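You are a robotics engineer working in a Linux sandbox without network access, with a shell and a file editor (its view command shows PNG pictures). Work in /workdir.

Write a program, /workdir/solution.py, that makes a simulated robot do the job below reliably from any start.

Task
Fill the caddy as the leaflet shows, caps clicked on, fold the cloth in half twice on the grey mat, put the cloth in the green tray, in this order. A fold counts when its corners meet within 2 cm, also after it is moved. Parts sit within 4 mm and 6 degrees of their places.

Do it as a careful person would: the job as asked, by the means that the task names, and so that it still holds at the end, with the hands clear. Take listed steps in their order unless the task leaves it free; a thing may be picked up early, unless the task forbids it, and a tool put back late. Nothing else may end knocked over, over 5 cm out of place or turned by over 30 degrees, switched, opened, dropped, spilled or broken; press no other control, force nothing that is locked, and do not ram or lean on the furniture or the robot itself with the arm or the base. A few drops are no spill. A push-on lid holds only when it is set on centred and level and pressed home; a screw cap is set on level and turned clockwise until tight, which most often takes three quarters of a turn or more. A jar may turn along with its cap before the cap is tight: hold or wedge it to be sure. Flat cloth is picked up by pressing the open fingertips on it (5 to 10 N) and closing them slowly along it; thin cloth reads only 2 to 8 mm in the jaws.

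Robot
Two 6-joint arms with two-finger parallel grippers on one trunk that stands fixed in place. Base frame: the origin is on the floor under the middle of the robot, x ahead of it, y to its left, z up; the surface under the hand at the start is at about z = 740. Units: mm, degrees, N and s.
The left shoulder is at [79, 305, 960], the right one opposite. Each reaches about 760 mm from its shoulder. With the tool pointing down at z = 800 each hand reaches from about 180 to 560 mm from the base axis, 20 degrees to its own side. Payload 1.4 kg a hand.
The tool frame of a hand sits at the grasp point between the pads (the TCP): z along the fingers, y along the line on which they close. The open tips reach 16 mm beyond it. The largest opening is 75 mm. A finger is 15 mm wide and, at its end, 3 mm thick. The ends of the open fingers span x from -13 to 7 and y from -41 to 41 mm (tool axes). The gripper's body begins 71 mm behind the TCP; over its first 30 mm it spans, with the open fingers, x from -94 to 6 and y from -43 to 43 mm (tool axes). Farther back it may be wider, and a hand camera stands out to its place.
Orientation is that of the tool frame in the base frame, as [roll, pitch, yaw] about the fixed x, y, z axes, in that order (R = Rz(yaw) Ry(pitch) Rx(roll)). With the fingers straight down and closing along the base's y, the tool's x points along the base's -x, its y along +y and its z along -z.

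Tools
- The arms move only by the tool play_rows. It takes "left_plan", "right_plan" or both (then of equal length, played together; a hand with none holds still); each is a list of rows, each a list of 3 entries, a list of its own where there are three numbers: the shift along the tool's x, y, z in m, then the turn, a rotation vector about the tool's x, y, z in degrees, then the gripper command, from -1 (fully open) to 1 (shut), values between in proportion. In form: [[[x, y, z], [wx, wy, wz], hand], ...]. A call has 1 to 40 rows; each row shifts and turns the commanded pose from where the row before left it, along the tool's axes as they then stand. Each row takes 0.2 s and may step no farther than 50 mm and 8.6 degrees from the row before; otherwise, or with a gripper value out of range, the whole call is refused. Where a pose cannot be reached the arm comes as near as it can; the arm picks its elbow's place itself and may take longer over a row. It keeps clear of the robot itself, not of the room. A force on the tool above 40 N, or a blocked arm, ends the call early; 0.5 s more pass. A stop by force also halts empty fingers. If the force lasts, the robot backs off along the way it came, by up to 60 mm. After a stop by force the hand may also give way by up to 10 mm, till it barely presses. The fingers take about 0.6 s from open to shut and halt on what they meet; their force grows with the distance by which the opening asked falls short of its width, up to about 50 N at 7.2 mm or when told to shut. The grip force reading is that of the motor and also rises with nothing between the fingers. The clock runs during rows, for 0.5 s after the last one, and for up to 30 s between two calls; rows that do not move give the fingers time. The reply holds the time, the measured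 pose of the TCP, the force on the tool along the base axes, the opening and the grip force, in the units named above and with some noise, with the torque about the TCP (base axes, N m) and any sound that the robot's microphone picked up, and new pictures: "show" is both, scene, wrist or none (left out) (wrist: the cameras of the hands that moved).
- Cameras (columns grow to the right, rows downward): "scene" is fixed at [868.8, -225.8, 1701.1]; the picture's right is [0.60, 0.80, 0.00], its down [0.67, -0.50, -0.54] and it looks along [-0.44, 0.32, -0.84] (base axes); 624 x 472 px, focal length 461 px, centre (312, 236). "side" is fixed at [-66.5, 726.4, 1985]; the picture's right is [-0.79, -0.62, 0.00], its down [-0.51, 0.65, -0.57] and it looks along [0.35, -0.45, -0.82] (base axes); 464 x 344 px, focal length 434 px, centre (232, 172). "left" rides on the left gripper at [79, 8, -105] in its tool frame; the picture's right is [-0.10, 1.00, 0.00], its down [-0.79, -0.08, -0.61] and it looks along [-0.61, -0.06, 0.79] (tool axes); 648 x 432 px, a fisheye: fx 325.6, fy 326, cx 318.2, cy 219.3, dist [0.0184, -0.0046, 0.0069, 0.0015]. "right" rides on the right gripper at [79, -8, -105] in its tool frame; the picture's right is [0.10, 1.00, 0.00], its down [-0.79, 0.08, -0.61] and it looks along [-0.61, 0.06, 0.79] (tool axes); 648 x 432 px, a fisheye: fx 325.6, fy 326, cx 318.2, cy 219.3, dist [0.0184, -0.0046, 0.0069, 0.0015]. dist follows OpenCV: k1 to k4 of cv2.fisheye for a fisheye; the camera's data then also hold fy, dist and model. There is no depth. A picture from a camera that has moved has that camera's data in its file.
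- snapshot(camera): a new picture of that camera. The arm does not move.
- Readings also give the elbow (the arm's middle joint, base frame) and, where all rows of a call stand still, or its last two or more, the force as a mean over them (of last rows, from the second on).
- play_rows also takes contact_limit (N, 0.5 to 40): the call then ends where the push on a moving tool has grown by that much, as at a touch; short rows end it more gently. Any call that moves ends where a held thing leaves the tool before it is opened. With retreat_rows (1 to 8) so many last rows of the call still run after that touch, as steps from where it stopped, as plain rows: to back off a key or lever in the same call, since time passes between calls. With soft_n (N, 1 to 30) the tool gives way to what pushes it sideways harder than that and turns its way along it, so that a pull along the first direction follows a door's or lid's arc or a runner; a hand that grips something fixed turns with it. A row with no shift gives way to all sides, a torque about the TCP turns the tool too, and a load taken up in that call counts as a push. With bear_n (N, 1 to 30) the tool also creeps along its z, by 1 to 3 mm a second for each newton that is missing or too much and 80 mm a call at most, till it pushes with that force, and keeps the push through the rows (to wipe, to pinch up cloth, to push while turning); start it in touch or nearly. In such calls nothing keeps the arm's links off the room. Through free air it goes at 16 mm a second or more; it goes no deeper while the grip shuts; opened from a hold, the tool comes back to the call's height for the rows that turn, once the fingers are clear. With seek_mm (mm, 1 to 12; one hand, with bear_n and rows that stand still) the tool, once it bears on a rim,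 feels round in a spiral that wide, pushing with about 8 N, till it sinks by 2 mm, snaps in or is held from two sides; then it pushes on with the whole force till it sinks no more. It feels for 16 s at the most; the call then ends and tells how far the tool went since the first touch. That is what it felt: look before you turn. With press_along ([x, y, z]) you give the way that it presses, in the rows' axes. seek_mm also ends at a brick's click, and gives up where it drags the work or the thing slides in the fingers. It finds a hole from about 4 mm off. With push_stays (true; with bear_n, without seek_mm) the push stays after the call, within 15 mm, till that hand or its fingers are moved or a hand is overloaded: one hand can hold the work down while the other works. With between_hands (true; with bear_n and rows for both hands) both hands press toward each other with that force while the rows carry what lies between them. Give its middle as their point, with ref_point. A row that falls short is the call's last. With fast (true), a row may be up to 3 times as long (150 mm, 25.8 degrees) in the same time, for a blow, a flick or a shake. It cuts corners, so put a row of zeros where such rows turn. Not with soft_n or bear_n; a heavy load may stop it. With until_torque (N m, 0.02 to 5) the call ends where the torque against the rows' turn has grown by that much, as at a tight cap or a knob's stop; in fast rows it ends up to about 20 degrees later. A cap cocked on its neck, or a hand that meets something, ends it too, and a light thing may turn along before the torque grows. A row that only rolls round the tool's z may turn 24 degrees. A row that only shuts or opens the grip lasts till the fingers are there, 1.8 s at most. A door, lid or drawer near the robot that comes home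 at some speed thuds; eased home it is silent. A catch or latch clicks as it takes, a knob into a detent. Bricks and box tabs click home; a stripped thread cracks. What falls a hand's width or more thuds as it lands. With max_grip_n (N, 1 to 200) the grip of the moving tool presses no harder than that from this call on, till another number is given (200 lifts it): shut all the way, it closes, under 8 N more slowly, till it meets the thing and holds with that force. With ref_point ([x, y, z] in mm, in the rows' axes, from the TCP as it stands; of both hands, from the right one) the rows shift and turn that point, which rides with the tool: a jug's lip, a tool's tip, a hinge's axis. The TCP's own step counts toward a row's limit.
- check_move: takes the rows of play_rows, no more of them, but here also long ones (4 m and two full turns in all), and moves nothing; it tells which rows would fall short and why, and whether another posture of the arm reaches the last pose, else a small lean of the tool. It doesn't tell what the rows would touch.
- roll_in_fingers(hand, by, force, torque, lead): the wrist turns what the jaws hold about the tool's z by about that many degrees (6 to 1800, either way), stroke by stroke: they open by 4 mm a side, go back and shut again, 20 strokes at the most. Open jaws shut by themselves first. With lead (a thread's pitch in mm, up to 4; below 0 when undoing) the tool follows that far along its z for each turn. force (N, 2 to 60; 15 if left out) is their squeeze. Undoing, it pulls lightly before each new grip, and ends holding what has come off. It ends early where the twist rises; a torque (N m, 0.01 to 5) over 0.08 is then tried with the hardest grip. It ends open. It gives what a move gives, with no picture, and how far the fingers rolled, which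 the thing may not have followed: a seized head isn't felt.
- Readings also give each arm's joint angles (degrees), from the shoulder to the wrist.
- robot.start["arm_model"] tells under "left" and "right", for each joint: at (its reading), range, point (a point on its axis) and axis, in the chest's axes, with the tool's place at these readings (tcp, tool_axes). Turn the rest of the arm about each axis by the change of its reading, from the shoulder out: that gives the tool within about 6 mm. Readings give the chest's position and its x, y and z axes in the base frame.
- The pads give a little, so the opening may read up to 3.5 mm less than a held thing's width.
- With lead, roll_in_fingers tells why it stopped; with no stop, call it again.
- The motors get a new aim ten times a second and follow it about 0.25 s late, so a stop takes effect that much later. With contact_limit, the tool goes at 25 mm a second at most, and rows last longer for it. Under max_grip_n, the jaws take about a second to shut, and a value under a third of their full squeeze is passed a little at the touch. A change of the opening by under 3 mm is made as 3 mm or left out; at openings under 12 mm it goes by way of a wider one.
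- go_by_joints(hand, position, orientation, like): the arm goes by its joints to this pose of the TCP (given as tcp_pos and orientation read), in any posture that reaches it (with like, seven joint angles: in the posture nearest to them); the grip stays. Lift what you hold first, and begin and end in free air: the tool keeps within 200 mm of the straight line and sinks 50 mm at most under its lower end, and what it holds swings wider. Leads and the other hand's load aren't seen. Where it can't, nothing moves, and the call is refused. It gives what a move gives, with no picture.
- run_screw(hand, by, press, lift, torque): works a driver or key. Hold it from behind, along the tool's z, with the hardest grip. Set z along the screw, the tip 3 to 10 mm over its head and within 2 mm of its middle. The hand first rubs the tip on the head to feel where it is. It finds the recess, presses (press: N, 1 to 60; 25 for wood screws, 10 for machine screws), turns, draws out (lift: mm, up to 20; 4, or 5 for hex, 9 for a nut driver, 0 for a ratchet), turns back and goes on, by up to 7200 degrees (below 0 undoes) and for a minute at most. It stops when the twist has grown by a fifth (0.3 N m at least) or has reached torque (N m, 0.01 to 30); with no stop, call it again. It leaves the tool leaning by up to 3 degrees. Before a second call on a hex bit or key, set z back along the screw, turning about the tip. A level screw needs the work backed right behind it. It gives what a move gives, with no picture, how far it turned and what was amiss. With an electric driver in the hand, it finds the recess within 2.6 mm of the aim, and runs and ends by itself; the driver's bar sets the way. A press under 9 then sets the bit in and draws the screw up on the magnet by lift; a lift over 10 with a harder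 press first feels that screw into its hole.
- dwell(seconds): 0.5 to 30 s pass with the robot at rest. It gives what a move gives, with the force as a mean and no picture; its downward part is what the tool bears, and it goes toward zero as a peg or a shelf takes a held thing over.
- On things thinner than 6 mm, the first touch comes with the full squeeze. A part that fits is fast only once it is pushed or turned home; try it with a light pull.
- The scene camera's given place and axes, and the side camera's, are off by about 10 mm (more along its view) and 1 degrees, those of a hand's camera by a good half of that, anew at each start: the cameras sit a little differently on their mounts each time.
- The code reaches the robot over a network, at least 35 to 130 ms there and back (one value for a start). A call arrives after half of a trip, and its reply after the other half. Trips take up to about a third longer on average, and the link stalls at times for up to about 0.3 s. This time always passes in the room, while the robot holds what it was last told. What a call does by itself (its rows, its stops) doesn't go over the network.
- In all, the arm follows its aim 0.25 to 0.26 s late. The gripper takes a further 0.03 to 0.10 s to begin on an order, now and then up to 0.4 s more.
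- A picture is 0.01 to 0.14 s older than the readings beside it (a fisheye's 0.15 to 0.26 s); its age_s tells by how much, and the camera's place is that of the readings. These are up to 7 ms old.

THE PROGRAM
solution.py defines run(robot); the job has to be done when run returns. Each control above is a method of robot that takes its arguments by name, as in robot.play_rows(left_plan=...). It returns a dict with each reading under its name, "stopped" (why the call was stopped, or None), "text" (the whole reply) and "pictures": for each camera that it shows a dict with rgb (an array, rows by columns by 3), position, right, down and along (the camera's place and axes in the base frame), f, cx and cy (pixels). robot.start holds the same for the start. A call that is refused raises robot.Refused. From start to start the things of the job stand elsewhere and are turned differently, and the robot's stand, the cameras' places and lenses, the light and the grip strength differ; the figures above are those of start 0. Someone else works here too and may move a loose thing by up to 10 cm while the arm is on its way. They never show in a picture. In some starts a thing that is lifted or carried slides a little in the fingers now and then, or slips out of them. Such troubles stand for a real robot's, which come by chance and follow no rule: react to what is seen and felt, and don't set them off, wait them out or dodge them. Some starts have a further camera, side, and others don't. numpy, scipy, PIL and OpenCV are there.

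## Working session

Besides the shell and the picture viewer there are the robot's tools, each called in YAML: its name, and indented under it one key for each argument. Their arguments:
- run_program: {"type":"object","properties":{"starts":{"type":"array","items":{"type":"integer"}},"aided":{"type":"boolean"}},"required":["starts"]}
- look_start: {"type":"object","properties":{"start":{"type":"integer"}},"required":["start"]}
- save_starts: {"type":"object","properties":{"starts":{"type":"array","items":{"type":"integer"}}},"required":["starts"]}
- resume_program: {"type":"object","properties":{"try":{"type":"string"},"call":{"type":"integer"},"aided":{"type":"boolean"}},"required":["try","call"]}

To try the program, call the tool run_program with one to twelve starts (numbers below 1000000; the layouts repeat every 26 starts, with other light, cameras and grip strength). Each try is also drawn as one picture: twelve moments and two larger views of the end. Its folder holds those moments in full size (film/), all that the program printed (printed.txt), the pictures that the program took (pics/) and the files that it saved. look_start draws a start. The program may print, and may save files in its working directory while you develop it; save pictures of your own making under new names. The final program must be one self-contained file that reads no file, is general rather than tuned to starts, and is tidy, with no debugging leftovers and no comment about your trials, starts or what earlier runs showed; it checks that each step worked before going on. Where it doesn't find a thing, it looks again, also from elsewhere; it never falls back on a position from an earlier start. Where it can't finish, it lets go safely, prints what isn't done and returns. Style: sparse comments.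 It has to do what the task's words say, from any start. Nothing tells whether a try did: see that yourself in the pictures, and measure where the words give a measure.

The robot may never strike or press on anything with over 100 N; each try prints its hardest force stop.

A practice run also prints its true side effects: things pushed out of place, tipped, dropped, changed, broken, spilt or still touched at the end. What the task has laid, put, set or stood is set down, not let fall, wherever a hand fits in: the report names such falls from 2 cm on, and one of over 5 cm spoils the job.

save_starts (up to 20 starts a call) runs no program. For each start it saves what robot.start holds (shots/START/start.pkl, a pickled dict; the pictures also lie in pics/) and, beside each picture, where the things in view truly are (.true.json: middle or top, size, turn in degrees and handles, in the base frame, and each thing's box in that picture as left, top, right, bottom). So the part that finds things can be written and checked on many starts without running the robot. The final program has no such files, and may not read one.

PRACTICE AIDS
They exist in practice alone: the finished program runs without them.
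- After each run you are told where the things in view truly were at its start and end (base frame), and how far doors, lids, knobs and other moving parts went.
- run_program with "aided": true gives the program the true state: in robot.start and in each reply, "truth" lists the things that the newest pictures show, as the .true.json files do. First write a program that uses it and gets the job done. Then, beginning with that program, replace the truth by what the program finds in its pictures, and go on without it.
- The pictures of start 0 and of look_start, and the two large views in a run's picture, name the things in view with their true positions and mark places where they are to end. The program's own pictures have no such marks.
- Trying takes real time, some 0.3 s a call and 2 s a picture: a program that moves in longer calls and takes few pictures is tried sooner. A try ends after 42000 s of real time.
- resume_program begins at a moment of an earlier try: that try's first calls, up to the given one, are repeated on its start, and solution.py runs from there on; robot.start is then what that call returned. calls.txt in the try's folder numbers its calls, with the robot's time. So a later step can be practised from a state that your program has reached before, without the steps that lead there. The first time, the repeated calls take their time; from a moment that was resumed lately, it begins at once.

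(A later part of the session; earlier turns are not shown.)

```bash
cd /workdir && cat > t95.py <<'E'
import glob,re,sys,subprocess
for r in sys.argv[1:]:
    U=dict(l.split(':',1) for l in subprocess.run(['./uv.sh',r,'FOLD_AGAIN','gripped','STOW'],capture_output=True,text=True).stdout.splitlines())
    for s,u in U.items():
        t=open(f'runs/{r}_start{s}/out.txt',errors='ignore').read()
        if 'FOLD_AGAIN' not in t or 'FOLD_ONCE' not in t: continue
        a=t.split('FOLD_ONCE')[1].split('FOLD_AGAIN')[0];b=t.split('FOLD_AGAIN')[1]
        P=re.findall(r'pin \[ *(-?\d+)\. +(-?\d+)\.\] \[ *(-?\d+)\. +(-?\d+)\.\]\n +pinch (l|r)\w+ tilt (\d+).*slid (\S+) opening ([\d.]+)',a)
        N=re.findall(r'pinch .*opening ([\d.]+)',b)
        w=u.split()
        print(r[1:]+'.'+s,w[1],'+'.join('%s,%s/%s,%s%s%s o%s'%(*p[:6],p[7]) for p in P),'sl%d'%(a.count('c23')-1),w[3],w[4],'N'+','.join(N),w[-1] if 'STOW' in u else '')
E
python3 t95.py 157 158 163
```

```text
57.3 F1 22,3/34,5l10 o2.5 sl4 F2 -4,-1,6|0,-3,5|-1,4,10 N2.2 S10/1
57.12 F1 25,-2/36,2l10 o1.6+28,-2/33,2l10 o2.3 sl2 F2 0,1,3|-4,-1,2|-5,4,5 N2.0 S7/6
57.13 F1 26,5/35,4l10 o2.7 sl2 F2 -3,0,4|-4,5,1|-2,1,6 N2.0 S10/6
57.22 F1 29,2/34,-1l11 o2.7 sl1 F2 8,-4,0|-6,9,1|4,-6,3 N3.9 S77/76
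57.40 F1 26,-0/35,2l10 o2.9 sl4 F2 6,-3,4|1,10,4|-2,2,10 N3.2 S14/9
57.44 F1 25,-1/34,-1l13 o2.8 sl1 F2 3,-17,3|-6,7,6|-8,-1,11 N4.2 S18/16
58.52 -3,-8|-9,3 27,-2/35,2l10 o2.8 sl1 4,12,3|-3,0,3|0,4,6 S14/14 N2.8 S9/8
58.54 -9,-8|-12,2 25,3/35,2l9 o2.9 sl1 1,2,3|-6,-3,2|-3,0,8 S8/8 N1.9 S9/6
58.56 -5,-8|-8,-1 24,5/34,8l12 o1.7+36,6/33,6l11 o1.9+42,8/36,8l12 o3.6 sl4 4,-5,3|-4,8,3|-4,4,5 S16/16 N2.9 S8/8
58.57 5,-13|-8,7 28,-24/36,4r11 o2.0+35,-15/34,8r10 o3.1 sl3 1,21,3|-4,-1,3|-2,2,6 S22/22 N3.1 S22/22
58.58 32,-9|5,1 46,-35/32,4l9 o1.9+47,-22/25,10l10 o2.2 sl1 -18,34,32|-1,30,17|-6,-7,12 S50/43 N2.2,2.6,4.1,3.0 
58.60 -7,-7|-10,1 23,4/34,4l10 o2.0 sl3 -2,-2,5|0,-1,4|-2,2,9 S9/4 N2.0 S12/6
58.61 -6,-10|-12,-1 24,-1/35,4l10 o2.2+27,-5/29,4l10 o2.9 sl4 -4,6,4|-4,6,2|-4,4,5 S8/7 N2.2 S8/7
58.62 -9,-6|-11,6 24,1/36,2l10 o3.0 sl2 1,2,4|0,-1,3|0,3,8 S8/4 N2.2 S8/4
58.63 -5,-10|-11,1 24,-1/34,3l10 o2.7 sl4 -1,3,6|-2,-5,5|-3,3,9 S10/8 N2.7 S9/4
58.70 -6,-5|1,1 27,5/37,4l7 o2.8 sl2 2,-4,2|-1,5,1|-9,-4,5 S13/12 N1.9 S12/11
63.52 -9,-9|-11,2 24,3/35,4l10 o2.2 sl2 -3,3,5|-4,-5,4|-2,2,9 S9/8 N2.8 S11/9
63.53 -7,-5|-6,0 22,10/32,7r24 o2.8 sl1 8,-12,0|-5,1,2|-4,-1,18 S24/18 N2.4 S30/23
63.54 -8,1|-6,11 23,5/35,2l10 o1.9 sl1 5,-36,5|-5,18,1|-1,0,9 S55/55 N3.8 S38/38
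63.55 -9,-10|-7,3 21,2/34,4l10 o1.6+30,0/29,3l10 o2.8 sl1 12,-2,0|-2,9,3|-7,3,6 S21/20 N2.6 S109/106
63.57 -1,-3|-8,7 32,0/35,3r11 o2.2 sl2 5,-8,0|-6,8,4|-3,3,9 S20/19 N3.3 S23/13
63.58 -12,-9|-9,4 21,5/34,3l10 o1.9+26,-0/28,3l10 o3.3 sl1 5,-4,4|3,1,3|-1,-1,6 S7/6 N2.2 S16/5
63.59 2,2|-2,13 32,3/29,3r14 o1.9 sl2 5,-5,0|-5,9,2|0,4,6 S17/17 N3.3 S18/18
63.61 -9,-10|-11,4 24,2/35,4l9 o2.2 sl1 0,-3,5|5,-9,6|-6,1,7 S15/15 N2.9 S38/36
63.65 -7,-8|-9,3 23,1/34,2l10 o2.9 sl2 -2,4,5|-4,-5,4|-4,3,9 S10/9 N2.3 S10/3
63.67 -11,-12|-12,5 22,1/36,2l10 o2.1 sl4 -1,-1,6|1,-6,6|-2,8,9 S14/14 N2.1 S19/12
63.72 -6,-4|-7,4 20,2/30,3r11 o2.6 sl2 5,2,3|-3,6,2|0,3,6 S9/9 N2.2 S14/7
63.75 -8,-9|-12,3 26,-0/37,1l10 o2.8 sl3 4,2,3|0,-6,2|-2,2,9 S11/9 N2.8 S7/5
```

```bash
cd /workdir && for s in 163_start57 163_start61 163_start53 163_start67 163_start58 163_start59 163_start54 157_start44 157_start40 158_start57; do echo "$s $(grep -a -A30 '^freed' runs/$s/out.txt | grep -a 'height\|c23\|SPREAD' | sed -E 's/^([a-zA-Z]{2})[a-zA-Z]* .*SPREAD ([0-9]+) xy ([0-9]+).*/\1\2\/\3/; s/ +/ /g; s/\.//g; s/outmost/o/' | grep -v '^a[sb]' | tr '\n' ';')"; done; ./cv.sh 4 '163_start61/v_1[6-9]*a[sb]*' '163_start57/v_1[7-9]*a[sb]*' '163_start67/v_*asl*'
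```

```text
163_start57 fr24/13; height 16 [ 1 14 9 24]; c23 [14 1] o [13 0] top [-0 7] [4 6];ST23/13;
163_start61 fr32/21; height 23 [ 1 2 26 25];pa38/36; height 5 [ 1 2 4 15]; c23 [12 -3] o [ 11 -10] top [-3 -7] [-16 10];ST38/36;
163_start53 fr38/23; height 15 [ 1 2 6 31]; c23 [7 8] o [7 8] top [-11 21] [-14 18]; c23 [7 7] o [ 8 -7] top [-5 7] [-9 4];ST30/23;
163_start67 fr18/11; height 14 [ 1 14 17 15]; c23 [3 3] o [3 3] top [-8 8] [-3 11];ST19/12;
163_start58 fr16/5; height 17 [ 5 16 18 20]; c23 [7 0] o [6 0] top [-0 3] [2 5];ST16/5;
163_start59 fr19/16; height 14 [ 1 6 16 8]; c23 [8 1] o [12 7] top [-0 12] [ 2 10]; c23 [ 8 -2] o [13 -2] top [5 2] [6 5];ST18/18;
163_start54 fr33/32; height 14 [13 7 1 17]; c23 [10 -8] o [ 9 -8] top [-24 -11] [-6 13]; c23 [ 8 -18] o [ 12 -26] top [ -5 -11] [8 6];ST38/38;
157_start44 fr24/14; height 18 [11 24 15 30];pa20/15; height 19 [ 5 15 7 18];pa21/17;ST18/16;
157_start40 fr18/12; height 15 [ 1 10 19 11]; c23 [ 7 -0] o [5 1] top [-7 7] [-3 8]; c23 [ 7 -0] o [ 9 -1] top [-1 6] [2 7];ST14/9;
158_start57 fr20/9; height 22 [12 15 2 21];pa23/23; height 9 [5 7 7 8]; c23 [8 5] o [9 6] top [2 4] [3 4];ST22/22;
```

View /workdir/tmp/a.png

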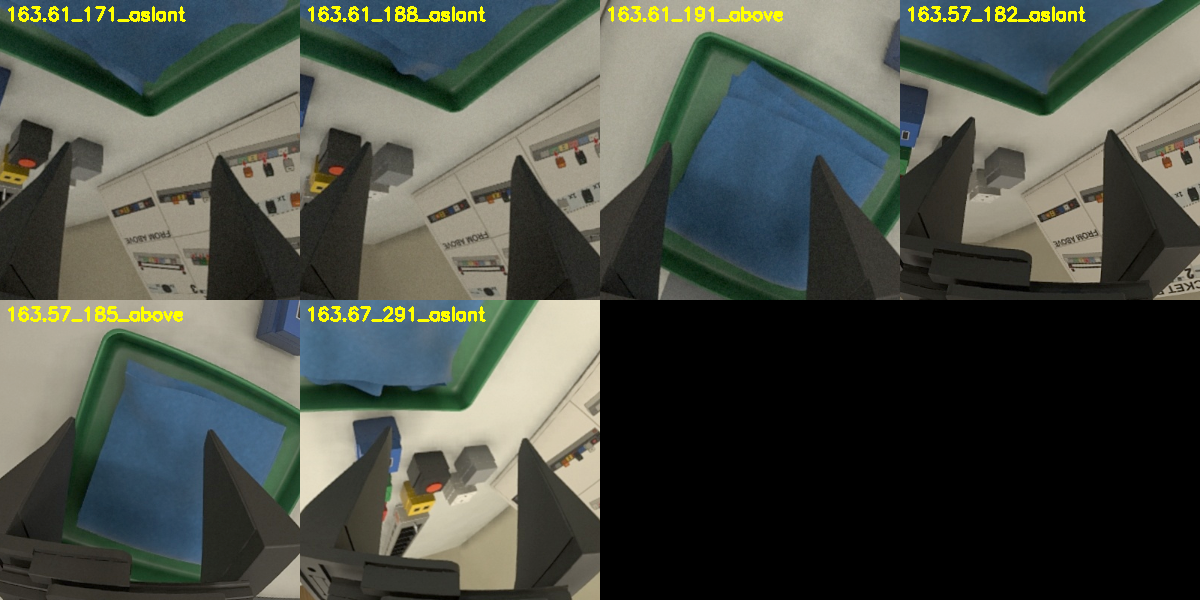

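```bash
cd /workdir && grep -l top_corner t*.py | tr '\n' ' '; f=$(grep -l top_corner t*.py | tail -1); cat $f | cut -c1-220 | head -50; sed -n '/def tell/,/^Pinch\|^Folder/p' dev/cdbg.py | cut -c1-260 | head -24
```

```text
t34.py t44.py t60.py t74.py # offline reach test of the cloth stages over layouts (perfect perception, no contact)
import sys, re, numpy as np, off, camlib
src = open('solution.py').read(); G = {'__name__': 'x'}; exec(src, G); globals().update({k: v for k, v in G.items() if k[0] != '_'})
import os; os.makedirs('tmp/mock', exist_ok=True); os.chdir('tmp/mock')
if len(sys.argv) > 1: G['_K'].update(eval(sys.argv[1]))
class Fake(Folder):
    worst = 0; tight = 99
    def play(s, orders, grips=None, **o):
        for a, O in orders.items():
            if not np.isfinite(O).all(): raise Stuck('nan')
            s.worst = max(s.worst, np.degrees(np.arccos(-a.tool(np.array(O)).R[:, 2, 2])).max() if a.tool(O[-1]).p[2] < 800 else 0)
            a.order = np.array(O[-1]); a.q = a.order - STICTION * a.lead
            if grips is not None: a.grip = grips[-1]; a.opening = max(4, (1 - a.grip) * 37.5)
        s.tight = min(s.tight, gap(s.left.solids(), s.right.balls(s.right.q, s.right.opening)))
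    def look(s, a):
        import types; return types.SimpleNamespace(pose=a.tool() * a.mount)
    def tell(s, *a): pass
    def shot(s, *a): pass
    def rear(s, *a): pass
    def fingers(s, *a): pass
    def find(s, t): pass
    def straddle(s, *a): Folder.straddle(s, *a); return True
    def posture(s, arm, spot, way, *a, **k): s.last = (arm.side, spot.round(), round(bearing(way)), a[0]); return Folder.posture(s, arm, spot, way, *a, **k)
    def corners(s): return np.full((4, 3), 999.)
    def near_corners(s): return dict(zip(s.arms, [s.on_mat(max(-160, 285 - s.mat.p[0]), y) for y in (154, -154)] if hasattr(s, 'flipped') else s.Q))
    def left_behind(s, *a): return False
    def watch(s, a, p, o=200 * UP):
        v = Folder.watch(s, a, p, o); print(" ov%.0f" % norm(((a.tool() * a.mount).p - p - o)[:2]), end=""); return v
G["blueness"] = lambda *a: 1; G["top_corner"] = lambda v, c, o: c - 20 * o; G["_K"]["slides"] = 1; G['cloth_corner'] = lambda v, c, *a: c; G['log'] = lambda *a: print('   ', *a, end='') if 'drape' in a[0] or 'site' in a[
for S in eval(sys.argv[2]) if len(sys.argv) > 2 else range(26):
    b = Fake.__new__(Fake); b.__dict__.update(undump('/workdir/tmp/cal/%d.pkl' % S)); T = camlib.truth(S)
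    for a in b.arms: a.q = PARK[a.side].copy(); a.order = a.q.copy()
    b.mat = flat(*T['grey mat']['top'][:2], MAT); b.tray = Thing('tray', TRAY, 'green'); b.tray.pose = flat(*T['tray']['top'][:2], TABLE, T['tray']['yaw'])
    b.caddy = Thing('caddy', CADDY); b.caddy.pose = flat(*T['marker caddy']['centre'][:2], TABLE, T['marker caddy']['yaw']); b.things = [b.tray, b.caddy]; b.markers = [Thing(i, MARKER, i) for i in INKS]; b.bottle = Thing
    for t in b.markers + [b.bottle, b.eraser]: t.pose = b.seat(t).poses()[0]; b.things.append(t)
    b.fixtures = [box(-2000, 2000, -2000, 2000, 0, TABLE + 22)]; C = np.array(T['cloth']['own_corners'], float); C[:, 2] = MAT; b.Q = np.roll(C, -np.argmax(C[:, 1] - C[:, 0]), 0)
    P={20:((24,131),(11,-175),(32,-25),(32,21),279),5:((-3,161),(-12,-146),(29,-22),(30,21),276)}[S]
    c={b.left:b.on_mat(*P[0]),b.right:b.on_mat(*P[1])}; b.insets={b.left:np.r_[P[2],0],b.right:np.r_[P[3],0]}; b.span=P[4]
    edge=Pose(sum(c.values())/2, rot(2,bearing(c[b.left]-c[b.right])-90))
    for fl in (-1,1):
      b.left.facing,b.right.facing=fl,1
      for via in ((135,130,10),(65,62,32),(20,22,45),(4,7,45)):
        for a in b.arms:
            try: t=b.holding(a,*b.stretched(edge,*via)[a]); print(a.side[0],'%.0f'%slant(t),a.joints(t).round(),end=' ')
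            except Stuck: print(a.side,'STUCK',end=' ')
        print()
```

```bash
cd /workdir && cat t60.py | cut -c1-250 | head -40; grep -n "above" dev/cdbg.py | cut -c1-300; ls runs/163_start61 | grep -v jpg | head -20
```

```text
from off import *
import re
ims=[]
for d in sorted(glob.glob('runs/14[678]_start*')):
    run=d.split('/')[1];txt=open(d+'/out.txt',errors='ignore').read()
    m=re.search(r'freed\s+(\d+)',txt)
    if not m or not glob.glob(d+'/ck_*stow*'): continue
    calls=sorted(int(f.split('v_')[1].split('_')[0]) for f in glob.glob(d+'/v_*_above.jpg'));calls=[c for c in calls if c>int(m[1])]
    if not calls: continue
    b=bench(run,'stow');L=[n for n,name,kw,r in load(d+'/log.pkl') if name!='start' and r['pictures'] and int(m[1])<n<=calls[0]]
    try: v=replay(run,b,L[0])
    except Exception as e: print(run,'fail',e); continue
    T=[r for n,name,kw,r in load(d+'/log.pkl') if n<=L[0] and r.get('truth')];tr={t['name']:t for r in T for t in r['truth']}
    mm=tr['grey mat']['top'];C=(b.mat*flat(mm[0],mm[1],MAT).inv()).carry(np.array(tr['cloth']['own_corners'],float));C=np.roll(C,-b.c0,0)
    out=b.turned@heading(-45);F=np.array([out,np.cross(UP,out),UP]);rough=level(C[:3].mean(0),TABLE+4)
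    if norm(C[2]-C[1])>50: continue
    uv=lambda p:None if p is None else (F@(p-C[2])).round().astype(int)
    top=top_corner(v,rough,out);o=cloth_corner([v],rough,*(rot(2,np.array([45,-45]))@out),rough[2]+3,30)
    print(run,'c0',uv(C[0]),'c1',uv(C[1]),'c3',uv(C[3]),'top',uv(top),'outmost',uv(o))
    px=v.pixels(rough[None])[0].astype(int);im=v.rgb[...,::-1].copy();im=cv2.resize(im,None,fx=2,fy=2,interpolation=cv2.INTER_CUBIC)
    cv2.circle(im,tuple(int(a*2) for a in v.pixels(C[3:])[0]),3,(0,255,0),1)
    if top is not None: cv2.circle(im,tuple(int(a*2) for a in v.pixels((top+8*UP)[None])[0]),5,(0,0,255),1)
    im=cv2.copyMakeBorder(im,150,150,150,150,0);im=im[px[1]*2:px[1]*2+300,px[0]*2:px[0]*2+300].copy();cv2.putText(im,run,(3,12),0,.45,(0,255,255),1);ims.append(im)
while len(ims)%5: ims.append(0*ims[0])
cv2.imwrite('tmp/a.png',np.vstack([np.hstack(ims[k:k+5]) for k in range(0,len(ims),5)]))
calls.txt
ck_131_fold-again_262.2.pkl
ck_205_stow_437.6.pkl
ck_89_fold-once_186.5.pkl
film
film.png
log.pkl
out.txt
pics
printed.txt
s_089_fold_once.png
s_131_fold_again.png
s_205_stow.png
solution.py
states.pkl
text.txt
```

```bash
cd /workdir && cat > t96.py <<'E'
from off import *
import re,os
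Lens.level=170.
D=[]
for d in sorted(glob.glob('runs/15[2-9]_start*')+glob.glob('runs/1[6-9]?_start*')):
    run=d.split('/')[1]
    if not os.path.exists(d+'/out.txt') or not glob.glob(d+'/ck_*'): continue
    txt=open(d+'/out.txt',errors='ignore').read()
    M=re.findall(r'above +(\d+) .*\n    c(\d)(\d) \[ *(-?\d+)\. +(-?\d+)\.\]',txt)
    if not M: continue
    b=bench(run,'*');m=re.search(r'freed\s+(\d+)',txt);fr=int(m[1]) if m else 1e9;LOG=load(d+'/log.pkl');yaw=0
    for n,lo,hi,u,v in [map(int,x) for x in M]:
        try: V=replay(run,b,n)
        except Exception as e: print(run,n,'fail',e); continue
        tr={t['name']:t for k,name,kw,r in LOG if k<=n and r.get('truth') for t in r['truth']}
        mm=tr['grey mat']['top'];C=(b.mat*flat(mm[0],mm[1],MAT).inv()).carry(np.array(tr['cloth']['own_corners'],float));C=np.roll(C,-b.c0,0)
        if (lo,hi)!=(2,3): yaw=bearing(C[3]-C[2])-90
        out=b.turned@heading(-45) if n>fr else heading(yaw+(45 if lo==3 else -45));F=np.array([out,np.cross(UP,out),UP])
        rough=level(C[lo]+u*F[0]+v*F[1],TABLE+4 if n>fr else MAT)
        grid=Map(-80,25,-80,25,.5);spots=rough+grid.spots(8)@rot(2,45-bearing(out))
        app=V.ground(V.pixels(C),rough[2]+8)
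        D.append(dict(run=run,n=n,kind='T' if n>fr else '%d%d'%(lo,hi),hi=hi,colour=sample(V.colour,V.pixels(spots)).astype(np.float16),seen=V.sees(spots),C=(app-rough)@rot(2,45-bearing(out)).T,z=C[:,2]-rough[2]))
pickle.dump(D,open('tmp/tops.pkl','wb'));print(len(D))
E
time python3 t96.py | tail -3
cat > t97.py <<'E'
from off import *
D=pickle.load(open('tmp/tops.pkl','rb'))
grid = Map(-80, 25, -80, 25, .5);offsets = Map(-36, 36.1, -36, 36.1, .5).xy
smear = lambda image, weight: cv2.filter2D(np.float32(image), -1, np.float32(share(weight)))
def maps(d):
    colour,seen=d['colour'].astype(np.float32),d['seen']
    shade, blue = np.log(colour.sum(-1) + .05), cv2.GaussianBlur(np.float32(tint(colour, 'cloth')), (0, 0), 1.5)
    def edge(across, along):
        band = lambda image, at: smear(image, np.exp(-((across - at) / .8) ** 2 - (along / 4) ** 2))
        step = band(shade, -1.2) - band(shade, 1.2) - .3 * (band(shade, -4) - band(shade, 4))
        on_cloth = band(blue, 2.5) ** 2
        sure = (np.clip((step - .012) / .04, 0, 1) * on_cloth + .45 * (1 - on_cloth)) * band(blue, -2) ** 2 * (band(seen, 0) > .99)
        return smear(sure, np.exp(-(across / .6) ** 2 + along / 25) * (along < 0))
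    return [np.max([edge(*np.moveaxis(axes @ rot(2, angle)[:2, :2], -1, 0)) for angle in range(-21, 22, 3)], 0).astype(np.float16) for axes in (offsets, offsets[..., ::-1])]
for d in D: d['maps']=maps(d)
pickle.dump(D,open('tmp/tops.pkl','wb'))
E
time python3 t97.py
```

```text
338
real	0m24.665s
user	0m22.379s
sys	0m1.781s

real	3m26.249s
user	3m24.704s
sys	0m1.326s
```

```bash
cd /workdir && cat > t98.py <<'E'
from off import *
D=[d for d in pickle.load(open('tmp/tops.pkl','rb')) if norm(d['C'][d['hi'],:2])<45]
grid = Map(-80, 25, -80, 25, .5)
def det(d,bias=.003,r2=32,r1=20,mix=0):
    one,other=[m.astype(float) for m in d['maps']];radius=r1 if d['kind'] in('30','21') else r2
    score=((1-mix)*2*np.sqrt(np.abs(one*other))+mix*(one+other)-bias*grid.xy.sum(-1))*(norm(grid.xy+radius/4)<radius)
    return grid.xy.reshape(-1,2)[score.argmax()],score.max()
if __name__=='__main__':
  for kw in [{},dict(bias=0),dict(bias=.006),dict(bias=.01),dict(mix=1),dict(mix=1,bias=.006),dict(mix=.5,bias=.005),dict(r2=40)]:
    print(kw,*['%s %d/%d'%(k,sum(norm(det(d,**kw)[0]-d['C'][d['hi'],:2])>7 for d in D if d['kind']==k),sum(d['kind']==k for d in D)) for k in ('30','21','23','T')])
  ims=[]
  for d in D:
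    p,s=det(d);t=d['C'][d['hi'],:2]
    if norm(p-t)>9:
        c=d['colour'].astype(np.float32);g=c.sum(-1);m=np.median(g[tint(c,'cloth')>.5]);im=np.uint8(np.clip((g/m-1)*400+128,0,255));im=cv2.cvtColor(im,cv2.COLOR_GRAY2BGR)
        f=lambda p:(int((p[1]+80)*2),int((p[0]+80)*2))
        cv2.circle(im,f(t),4,(0,255,0),1);cv2.circle(im,f(p),4,(0,0,255),1);cv2.putText(im,d['run'].replace('_start','.')+' %s %.2f z%d'%(d['kind'],s,d['z'][d['hi']]),(2,12),0,.4,(0,255,255));ims.append(im)
  while len(ims)%6: ims.append(0*ims[0])
  cv2.imwrite('tmp/a.png',np.vstack([np.hstack(ims[k:k+6]) for k in range(0,len(ims),6)]))
E
python3 t98.py
```

```text
{} 30 9/97 21 2/17 23 14/154 T 19/69
{'bias': 0} 30 10/97 21 2/17 23 14/154 T 17/69
{'bias': 0.006} 30 10/97 21 2/17 23 16/154 T 24/69
{'bias': 0.01} 30 14/97 21 2/17 23 21/154 T 31/69
{'mix': 1} 30 15/97 21 2/17 23 21/154 T 35/69
{'mix': 1, 'bias': 0.006} 30 18/97 21 3/17 23 28/154 T 40/69
{'mix': 0.5, 'bias': 0.005} 30 13/97 21 2/17 23 17/154 T 30/69
{'r2': 40} 30 9/97 21 2/17 23 15/154 T 19/69
```

View /workdir/tmp/a.png

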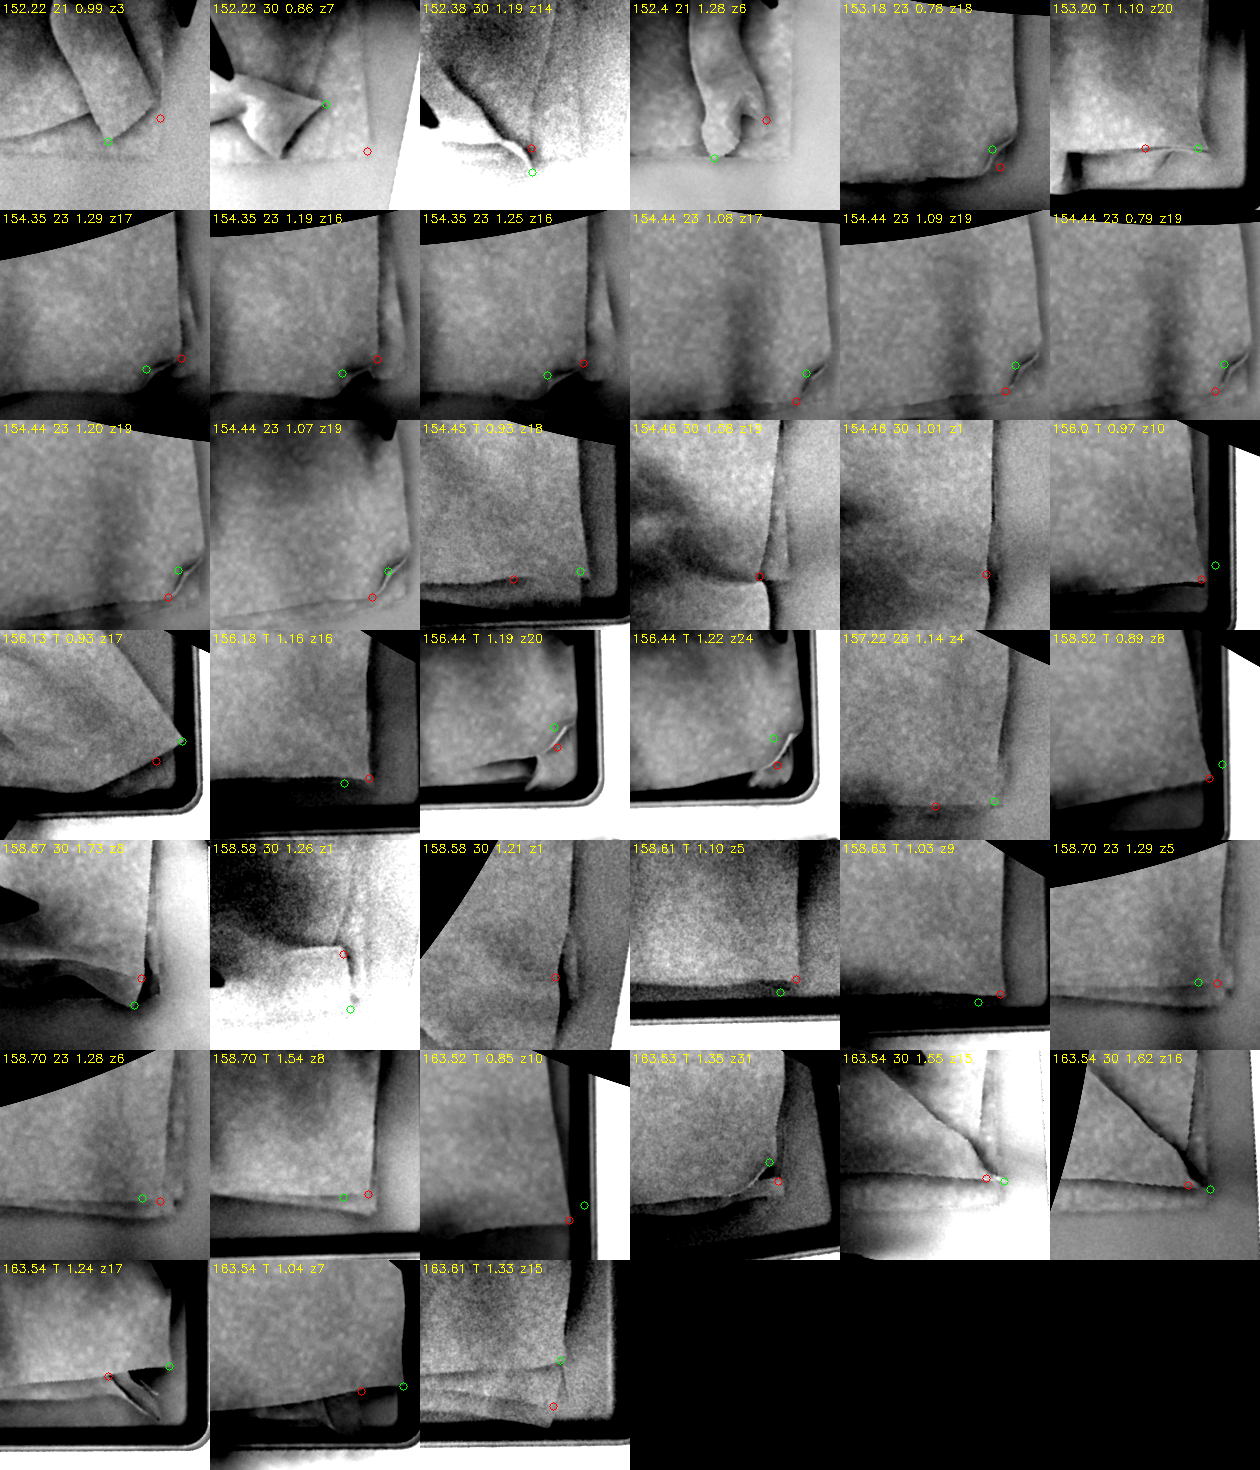

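```bash
cd /workdir && grep -n "def _fingers\|def fingers" -A9 dev/cdbg.py | cut -c1-330; cat > t99.py <<'E'
import glob,re,sys
R=[]
for f in sorted(glob.glob('runs/*_start*/out.txt')):
    r,s=map(int,re.findall(r'(\d+)_start(\d+)',f)[0])
    if r<153: continue
    t=open(f,errors='ignore').read()
    if '   site' not in t: continue
    m=re.search(r'end left +\d+ c3(.*)\n +pin \[ *(-?\d+)\. +(-?\d+)\.\]\n +pinch left tilt (\d+) z (.*) inner slid (\S+) opening ([\d.]+)\nend right +\d+ c3(.*)',t)
    if not m or int(m[4])>5: continue
    a,b=[list(map(float,re.findall(r'-?[\d.]+',m[k]))) for k in (1,8)]
    R.append((float(m[7]),'%d.%d %s,%s z%s sl%s c0 %d,%d,%d'%(r%100,s,m[2],m[3],m[5].replace(' -> ','>'),m[6],b[3]-a[3],b[4]-a[4],b[5])))
R.sort()
for k in range(0,len(R),2): print(*['%.1f %-50s'%x for x in R[k:k+2]])
E
python3 t99.py
```

```text
17:def _fingers(self, arm, way):
18-    T = arm.tool(); f = T.carry(fingertip(T.R) + np.array([[0, 1, 0], [0, -1, 0]]) * arm.opening / 2); f = f[np.argsort(f @ way)]
19-    if arm.opening > 15:
20-        self._f0 = f; C = _corners(self)
21-        if C is not None: log('     pin', *[(np.array([way, np.cross(UP, way)]) @ (f[1] - c)).round() for c in C if norm(c - f[0]) < 50][:2])
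22-    else: log('     pinch', arm.side, 'tilt %.0f z %.1f %.1f -> %.1f inner slid %.1f opening %.1f' % (np.degrees(np.arccos(-T.R[2, 2])), *(self._f0[:, 2] - MAT), f[0, 2] - MAT, (f[1] - self._f0[1]) @ way, arm.opening))
23-Motion.tell, Motion.fingers, Motion.corners = _tell, _fingers, _corners
24-_K = {}
25-def K(name, default): return _K.get(name, default)
26-def pick_variant():
0.0 53.23 28,-4 z-0.1 0.8>0.5 sl2.6 c0 3,-3,-2         0.0 54.35 27,-1 z0.8 1.2>1.1 sl2.0 c0 18,-20,1        
0.0 54.46 28,-3 z-1.3 1.7>-0.1 sl-9.7 c0 31,-16,-2     0.0 56.70 27,-2 z-0.3 0.5>0.6 sl0.5 c0 5,-4,0         
0.0 63.59 27,-1 z-0.3 0.4>0.6 sl3.1 c0 7,-5,0          0.7 56.13 28,-2 z0.3 0.8>0.8 sl0.9 c0 5,-7,0          
1.2 53.24 27,-2 z-0.9 -0.0>0.3 sl0.1 c0 5,-4,0         1.4 63.61 28,0 z0.9 1.6>1.4 sl3.4 c0 20,-24,5         
1.5 55.4 30,-1 z-1.3 -0.4>-0.4 sl0.7 c0 22,-18,4       1.5 56.4 30,-2 z-0.6 -0.1>-0.3 sl1.5 c0 23,-19,4      
1.5 58.63 30,-1 z0.4 1.0>0.9 sl1.4 c0 23,-23,5         1.5 63.58 29,-3 z-0.1 0.5>0.6 sl5.3 c0 23,-24,5       
1.5 63.67 29,-4 z0.0 1.0>0.8 sl3.6 c0 20,-25,4         1.6 53.22 27,0 z-0.1 0.9>0.7 sl1.9 c0 24,-19,4        
1.6 54.43 30,-2 z-0.1 0.8>0.5 sl2.1 c0 28,-19,4        1.6 54.50 28,-1 z-0.3 0.6>0.6 sl0.7 c0 22,-20,5       
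1.6 55.10 31,-2 z-0.0 0.8>0.2 sl2.2 c0 27,-22,4        1.6 55.12 30,-1 z0.6 1.4>1.2 sl2.2 c0 27,-22,4        
1.6 55.8 30,0 z0.2 0.9>0.9 sl-0.3 c0 21,-21,5          1.6 56.12 29,-1 z0.6 1.3>1.1 sl2.9 c0 27,-22,4        
1.6 56.30 28,-2 z-0.3 0.3>0.3 sl3.5 c0 25,-20,4        1.6 56.44 28,-4 z0.3 1.3>1.0 sl1.8 c0 24,-21,6        
1.6 57.12 30,-0 z0.7 1.5>1.3 sl2.7 c0 27,-23,4         1.6 57.22 28,-0 z-0.7 0.3>0.5 sl1.2 c0 24,-19,5       
1.6 57.40 27,-1 z0.2 0.9>1.0 sl3.4 c0 22,-22,5         1.6 57.44 27,-3 z0.2 1.1>1.0 sl1.2 c0 23,-20,5        
1.6 58.60 30,1 z0.4 1.2>1.2 sl2.2 c0 22,-22,4          1.6 58.62 29,-3 z0.4 1.1>0.8 sl2.6 c0 25,-20,4        
1.6 58.70 29,-2 z-0.1 0.8>0.4 sl3.1 c0 26,-22,4        1.6 63.52 31,-2 z0.5 1.2>1.1 sl3.1 c0 22,-25,3        
1.6 63.75 28,-3 z-0.0 0.8>0.9 sl2.5 c0 21,-23,4        1.7 53.4 28,-2 z-0.7 -0.0>-0.6 sl3.6 c0 25,-21,1      
1.7 54.41 28,-4 z-2.2 0.5>0.5 sl4.4 c0 24,-21,6        1.7 54.51 30,-2 z-0.2 0.7>0.6 sl2.9 c0 25,-21,4       
1.7 55.13 29,0 z0.3 0.8>0.9 sl2.3 c0 23,-20,4          1.7 56.56 29,-2 z0.9 1.4>1.3 sl3.7 c0 26,-22,4        
1.7 57.13 31,-1 z0.2 1.0>0.8 sl2.7 c0 26,-23,3         1.7 58.56 28,-3 z0.7 1.2>1.2 sl4.4 c0 26,-22,4        
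1.8 53.15 28,-5 z-2.1 0.6>0.8 sl3.5 c0 27,-25,7        1.8 54.47 29,-2 z-0.0 0.7>0.5 sl2.3 c0 24,-21,6       
1.9 53.18 29,-2 z-0.6 0.3>0.2 sl1.8 c0 25,-21,5        1.9 56.18 28,-2 z-0.8 0.1>0.0 sl1.7 c0 25,-20,4       
1.9 58.52 31,-2 z-0.6 1.5>1.2 sl4.9 c0 36,-24,12       1.9 63.72 30,-4 z0.6 1.4>1.2 sl1.7 c0 20,-22,3        
2.0 53.3 28,-2 z-2.0 0.5>0.5 sl3.3 c0 25,-19,4         2.0 55.14 31,-1 z-0.8 0.2>0.6 sl3.2 c0 26,-24,5       
2.2 53.14 31,-1 z-0.7 0.4>0.6 sl3.2 c0 26,-24,6        2.2 55.3 31,-4 z-1.9 0.5>0.4 sl2.5 c0 26,-20,5        
2.2 56.14 30,-1 z-0.5 0.5>0.6 sl2.5 c0 24,-23,4        2.2 56.3 32,-4 z-2.1 0.4>0.4 sl2.4 c0 28,-23,5        
2.2 57.3 29,-4 z-1.7 0.7>0.4 sl2.8 c0 26,-20,5         2.2 58.61 29,-3 z0.8 1.5>1.4 sl4.3 c0 20,-25,4        
2.2 63.55 31,-2 z0.2 1.0>1.0 sl3.8 c0 25,-23,6         2.3 56.22 30,-2 z-0.5 0.7>0.3 sl1.9 c0 26,-19,4       
2.3 63.65 29,-1 z-0.1 0.7>0.6 sl3.0 c0 22,-22,4        2.6 54.44 28,-1 z-0.3 0.5>0.3 sl1.5 c0 24,-20,4       
2.6 54.45 32,-4 z-0.5 0.5>-0.1 sl4.1 c0 32,-22,6       3.0 55.18 30,-1 z-0.9 -0.0>0.1 sl2.6 c0 26,-22,3      
3.1 63.57 31,-2 z-0.7 0.2>0.3 sl2.6 c0 22,-25,-2      
```

```bash
cd /workdir && for s in 59 57 54; do grep -a "^    c30" runs/163_start$s/out.txt | tr -s ' ' | tr '\n' '|'; echo; done; python3 - <<'E'
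import glob,re
import numpy as np
for f in sorted(glob.glob('runs/1[5-6]?_start*/out.txt')):
    t=open(f,errors='ignore').read()
    for k in ('30','21'):
        M=re.findall(r'    c%s (.*) outmost .* top (\[.*\]) (\[.*\])'%k,t)
        if len(M)>1: print(f[5:16],k,' > '.join(','.join(re.findall(r'-?\d+',m[2])) for m in M))
E
```

```text
 c30 [ 2. -2.] outmost [5. 1.] top [ 1. -1.] [3. 0.]|
 c30 [ 3. -2.] outmost [ 1. -2.] top [-4. -3.] [-3. -2.]|
 c30 [ 2. -1.] outmost [1. 1.] top [-14. 5.] [-7. 10.]| c30 [ 2. -1.] outmost [ 1. -0.] top [-15. 0.] [-5. 6.]|
151_start0/ 30 -2,4 > 3,-19 > 5,-25 > 8,-27 > 9,-30
151_start15 21 -21,8 > -19,12
151_start18 21 -11,-6 > -9,-1
151_start22 30 -7,-17 > -7,-4
151_start22 21 -21,1 > -17,-9 > -16,-12
151_start23 30 1,-0 > 8,-18 > 14,-31 > 15,-31
151_start23 21 -28,12 > -22,15
151_start4/ 21 -7,-4 > -7,-4
151_start5/ 21 -8,-9 > -7,2
152_start14 30 -8,-2 > -8,-1 > -7,-2 > -5,-2 > -5,-1
152_start14 21 -8,-1 > -7,-1 > -6,-0
152_start24 30 -7,-6 > -3,-3
152_start24 21 -11,0 > -6,-1
152_start29 30 -11,0 > -8,-1 > -6,-2 > -6,-2 > -6,-2
152_start29 21 -8,-6 > -4,-1
152_start3/ 30 -11,-1 > -5,-3
152_start30 30 -9,-1 > -8,0 > -7,-0 > -7,-0 > -6,-1
152_start30 21 -8,0 > -6,0
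152_start40 21 -8,-5 > -6,0
154_start35 30 -19,9 > -9,-6
154_start46 30 16,-36 > 21,-36
158_start58 30 -1,-11 > 11,-31
163_start54 30 -7,10 > -5,6
163_start75 30 -16,2 > -12,-2
```

```bash
cd /workdir && cat > t100.py <<'E'
from t98 import *
for bias in (.003,0,-.003):
  for k in ('30','23','T'):
    R=[(det(d,bias=bias),d['C'][d['hi'],:2]) for d in D if d['kind']==k];c=np.array([-7,-7]) if k=='30' else 0
    print(bias,k,'false far',sorted(round(s+bias*p.sum(),2) for (p,s),t in R if norm(p-c)>14 and norm(p-t)>13),'true far',np.percentile([s+bias*p.sum() for (p,s),t in R if norm(p-c)>14 and norm(p-t)<=13] or [0],[0,10,50]),'missed',sum(norm(p-c)<=14 and norm(p-t)>13 for (p,s),t in R))
E
python3 t100.py | sed 's/np.float64//g'
```

```text
0.003 30 false far [(1.15)] true far [0.51 0.61 0.97] missed 5
0.003 23 false far [(1.07), (1.14)] true far [0.84 1.32 1.72] missed 7
0.003 T false far [(0.82), (0.88), (0.98), (0.99), (1.09), (1.16), (1.27)] true far [0.8  0.96 1.15] missed 0
0 30 false far [(1.15)] true far [0.51 0.63 1.1 ] missed 6
0 23 false far [(0.86), (1.14)] true far [1.04 1.33 1.73] missed 7
0 T false far [(0.88), (0.99), (1.09), (1.16), (1.27)] true far [0.8  0.96 1.13] missed 0
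-0.003 30 false far [] true far [0.51 0.63 1.1 ] missed 6
-0.003 23 false far [(0.86), (1.14)] true far [1.04 1.33 1.73] missed 7
-0.003 T false far [(0.88), (1.09), (1.16), (1.27)] true far [0.8  0.96 1.13] missed 1
```

```bash
cd /workdir && cat > /tmp/e.py <<'E'
from ed import *
F='src/m_cloth.py'
sub('src/l_pinch.py',"- .003 * grid.xy.sum(-1))","- .001 * grid.xy.sum(-1))")
sub(F,"for more in (0, 0, 4, 4, 12, 20):","for more in (0, 2, 4, 6, 12, 20):")
sub(F,"K('h', 30) - 2 * hand + more","K('h', 31) - hand + more")
sub(F,"""        self.even_up(self.peeler, corners[self.left], edge.R.T[:2], K('in1', 9), K('close1', 9), 20)
""","""        ahead, left, _ = edge.R.T
        self.even_up(self.right, corners[self.right], (ahead, -left), 3, 6.5, 1, np.outer(left, left))
        self.excess = np.clip(self.even_up(self.peeler, corners[self.left], (ahead, left), K('in1', 11), K('close1', 8), 1), 0, 8)
""")
sub(F,"""            persist(self.carry, {arm: [down.shifted(22 * UP + 5 * way), down.shifted(2 * UP)]}, 8, free=False)
            persist(self.carry, {arm: [down.shifted(4 * UP - way * depth / 2)]}, 5, depth)
            self.rise(arm)
""","""            persist(self.carry, {arm: [down.shifted(22 * UP + 9 * way), down.shifted(2 * UP + 6 * way)]}, 8, free=False)
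            persist(self.carry, {arm: [down.shifted(4 * UP + way * (6 - depth / 2))]}, 5, depth)
            self.rise(arm)
            self.excess = min(self.excess + 4, 8)
""")
sub(F,"""        hinge -= out * np.interp(slant(self.holding(arm, hinge + 10 * UP, out)), [5, 15, 45], K('hu', [2, 8, 15]))
""","""        hinge -= out * (self.excess + np.interp(slant(self.holding(arm, hinge + 10 * UP, out)), [5, 15, 45], K('hu', [4, 8, 15])))
""")
sub(F,"log('   inset %.0f %.0f' % (inset @ ahead, inset @ across))","log('   inset %.0f %.0f excess %.0f' % (inset @ ahead, inset @ across, self.excess))")
block(F,"        jut = self.even_up(self.right, target","    def left_behind",'''        self.even_up(self.right, target, (ahead, across), K('in2', -1) + self.excess / 2, K('close', 6), 3)
        self.stack = target, (ahead, across)

    def even_up(self, arm, corner, edges, inset, leeway, below, ways=np.eye(3)):
        """Slides the top layer till its tip lies so far inside the corner of the layers below; returns how much farther out it stays."""
        out, shift = unit(sum(edges)), 0 * UP
        self.park(self.other(arm))
        with suppress(Stuck):
            for tries_left in range(K('slides', 1) + below, -1, -1):
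                view = self.watch(arm, corner - 15 * out)
                outmost, top = cloth_corner([view], corner, *edges, corner[2] + 3), top_corner(view, corner, out, 14 + 6 * below)
                self.tell('above', None, view); C = self.corners(); lo, hi = (2, 3) if norm(C[0] - C[1]) < 150 else (3, 0) if norm(C[3] - corner) < 100 else (2, 1)  # dev
                uv = lambda p: None if p is None else (np.array([out, np.cross(UP, out)]) @ (p - C[lo])).round()  # dev
                log('    c%d%d' % (lo, hi), uv(corner), 'outmost', uv(outmost), 'top', uv(top), uv(C[hi])); top = level(C[hi], corner[2]) if K('truth', 0) else top  # dev
                outmost = corner if outmost is None else level(outmost, corner[2])
                if below == 1 and max(edges @ (outmost - corner)) > 3.5:
                    top = outmost
                if top is None:
                    break
                spare = max((outmost - corner) @ out - 6, 0) * (norm(outmost - top) > 8)
                shift = ways @ (corner + np.clip((top - corner) @ out, -inset - spare, -inset) * out - top)
                if norm(shift) < leeway or not tries_left:
                    break
                self.pat(arm, top - 28 * out + 4 * UP, out, K('fs', 1.), shift * min(1, 18 / norm(shift)))
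        return -shift @ out

''')
sub(F,"edges, K('in3', 6), K('close3', 11))","edges, K('in3', 6), K('close3', 11), 3)")
E
PYTHONPATH=. python3 /tmp/e.py; ./var.sh none "[dict()]" dbg cdbg cgo; sed -i 's/lambda v, c, o: c - 20 \* o/lambda v, c, o, r: c - 20 * o/' t34.py; grep -c "lambda v, c, o" t34.py; python3 t34.py "{}" "[1,20]" 2>&1 | cut -c1-400; cat dev/full.py | cut -c1-250; ./var.sh none "[dict()]" dbg cdbg full
```

```text
1
1        site [-30.  -8.] 10 right ov4 ov6 ov4 ov2 ov4 ov3once tilt 37 gap 30 |  ov13 ov4 ov3 ov5 ov9gain tilt 23 gap 30 |        tray tilt 27 [-0.  0.] 6 -> -14 (-14) ov2       drape skew -31 tilt 42 ov4 ov34 ov43 ov28 ov37 ov46 ov31       tray tilt 15 [-0.  0.] -14 -> -4 (6)stow tilt 46 gap 30 | 
20        site [15. 22.] 0 left ov6 ov1 ov4 ov5 ov4 ov3once tilt 27 gap 30 |  ov5 ov2 ov1 ov4 ov1gain tilt 33 gap 30 |        tray tilt 0 [-0.  0.] -12 -> -10 (-10) ov6       drape skew -4 tilt 39 ov4 ov9 ov19 ov19 ov14 ov10 ov8       tray tilt 0 [-0. -0.] -10 -> -12 (-12)stow tilt 45 gap 30 | 
def run(robot):
    robot = Rec(robot); t0 = time.time()
    try:
        pick_variant()
        b = restore(Job, robot) if robot.start['clock'] > 1 else Job(robot); stage = getattr(b, 'step', 0)
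        for k, name in enumerate(K('steps', ['survey', 'fill', 'fold_once', 'fold_again', 'stow'])):
            if k < stage: continue
            getattr(b, name)(); b.clear_off(); b.shot(name); b.step = k + 1
            if k > 1: b.tell(name.upper())
            checkpoint(b, name.replace('_', '-'))
    except Stuck as e: log('STUCK', e, *[f.name for f in traceback.extract_tb(e.__traceback__)][1:]); print('STUCK', e); b.give_up()
    except Exception: print(traceback.format_exc()[-300:]); log(traceback.format_exc())
    print('calls', robot.n, 'real %.0f' % (time.time() - t0))
```

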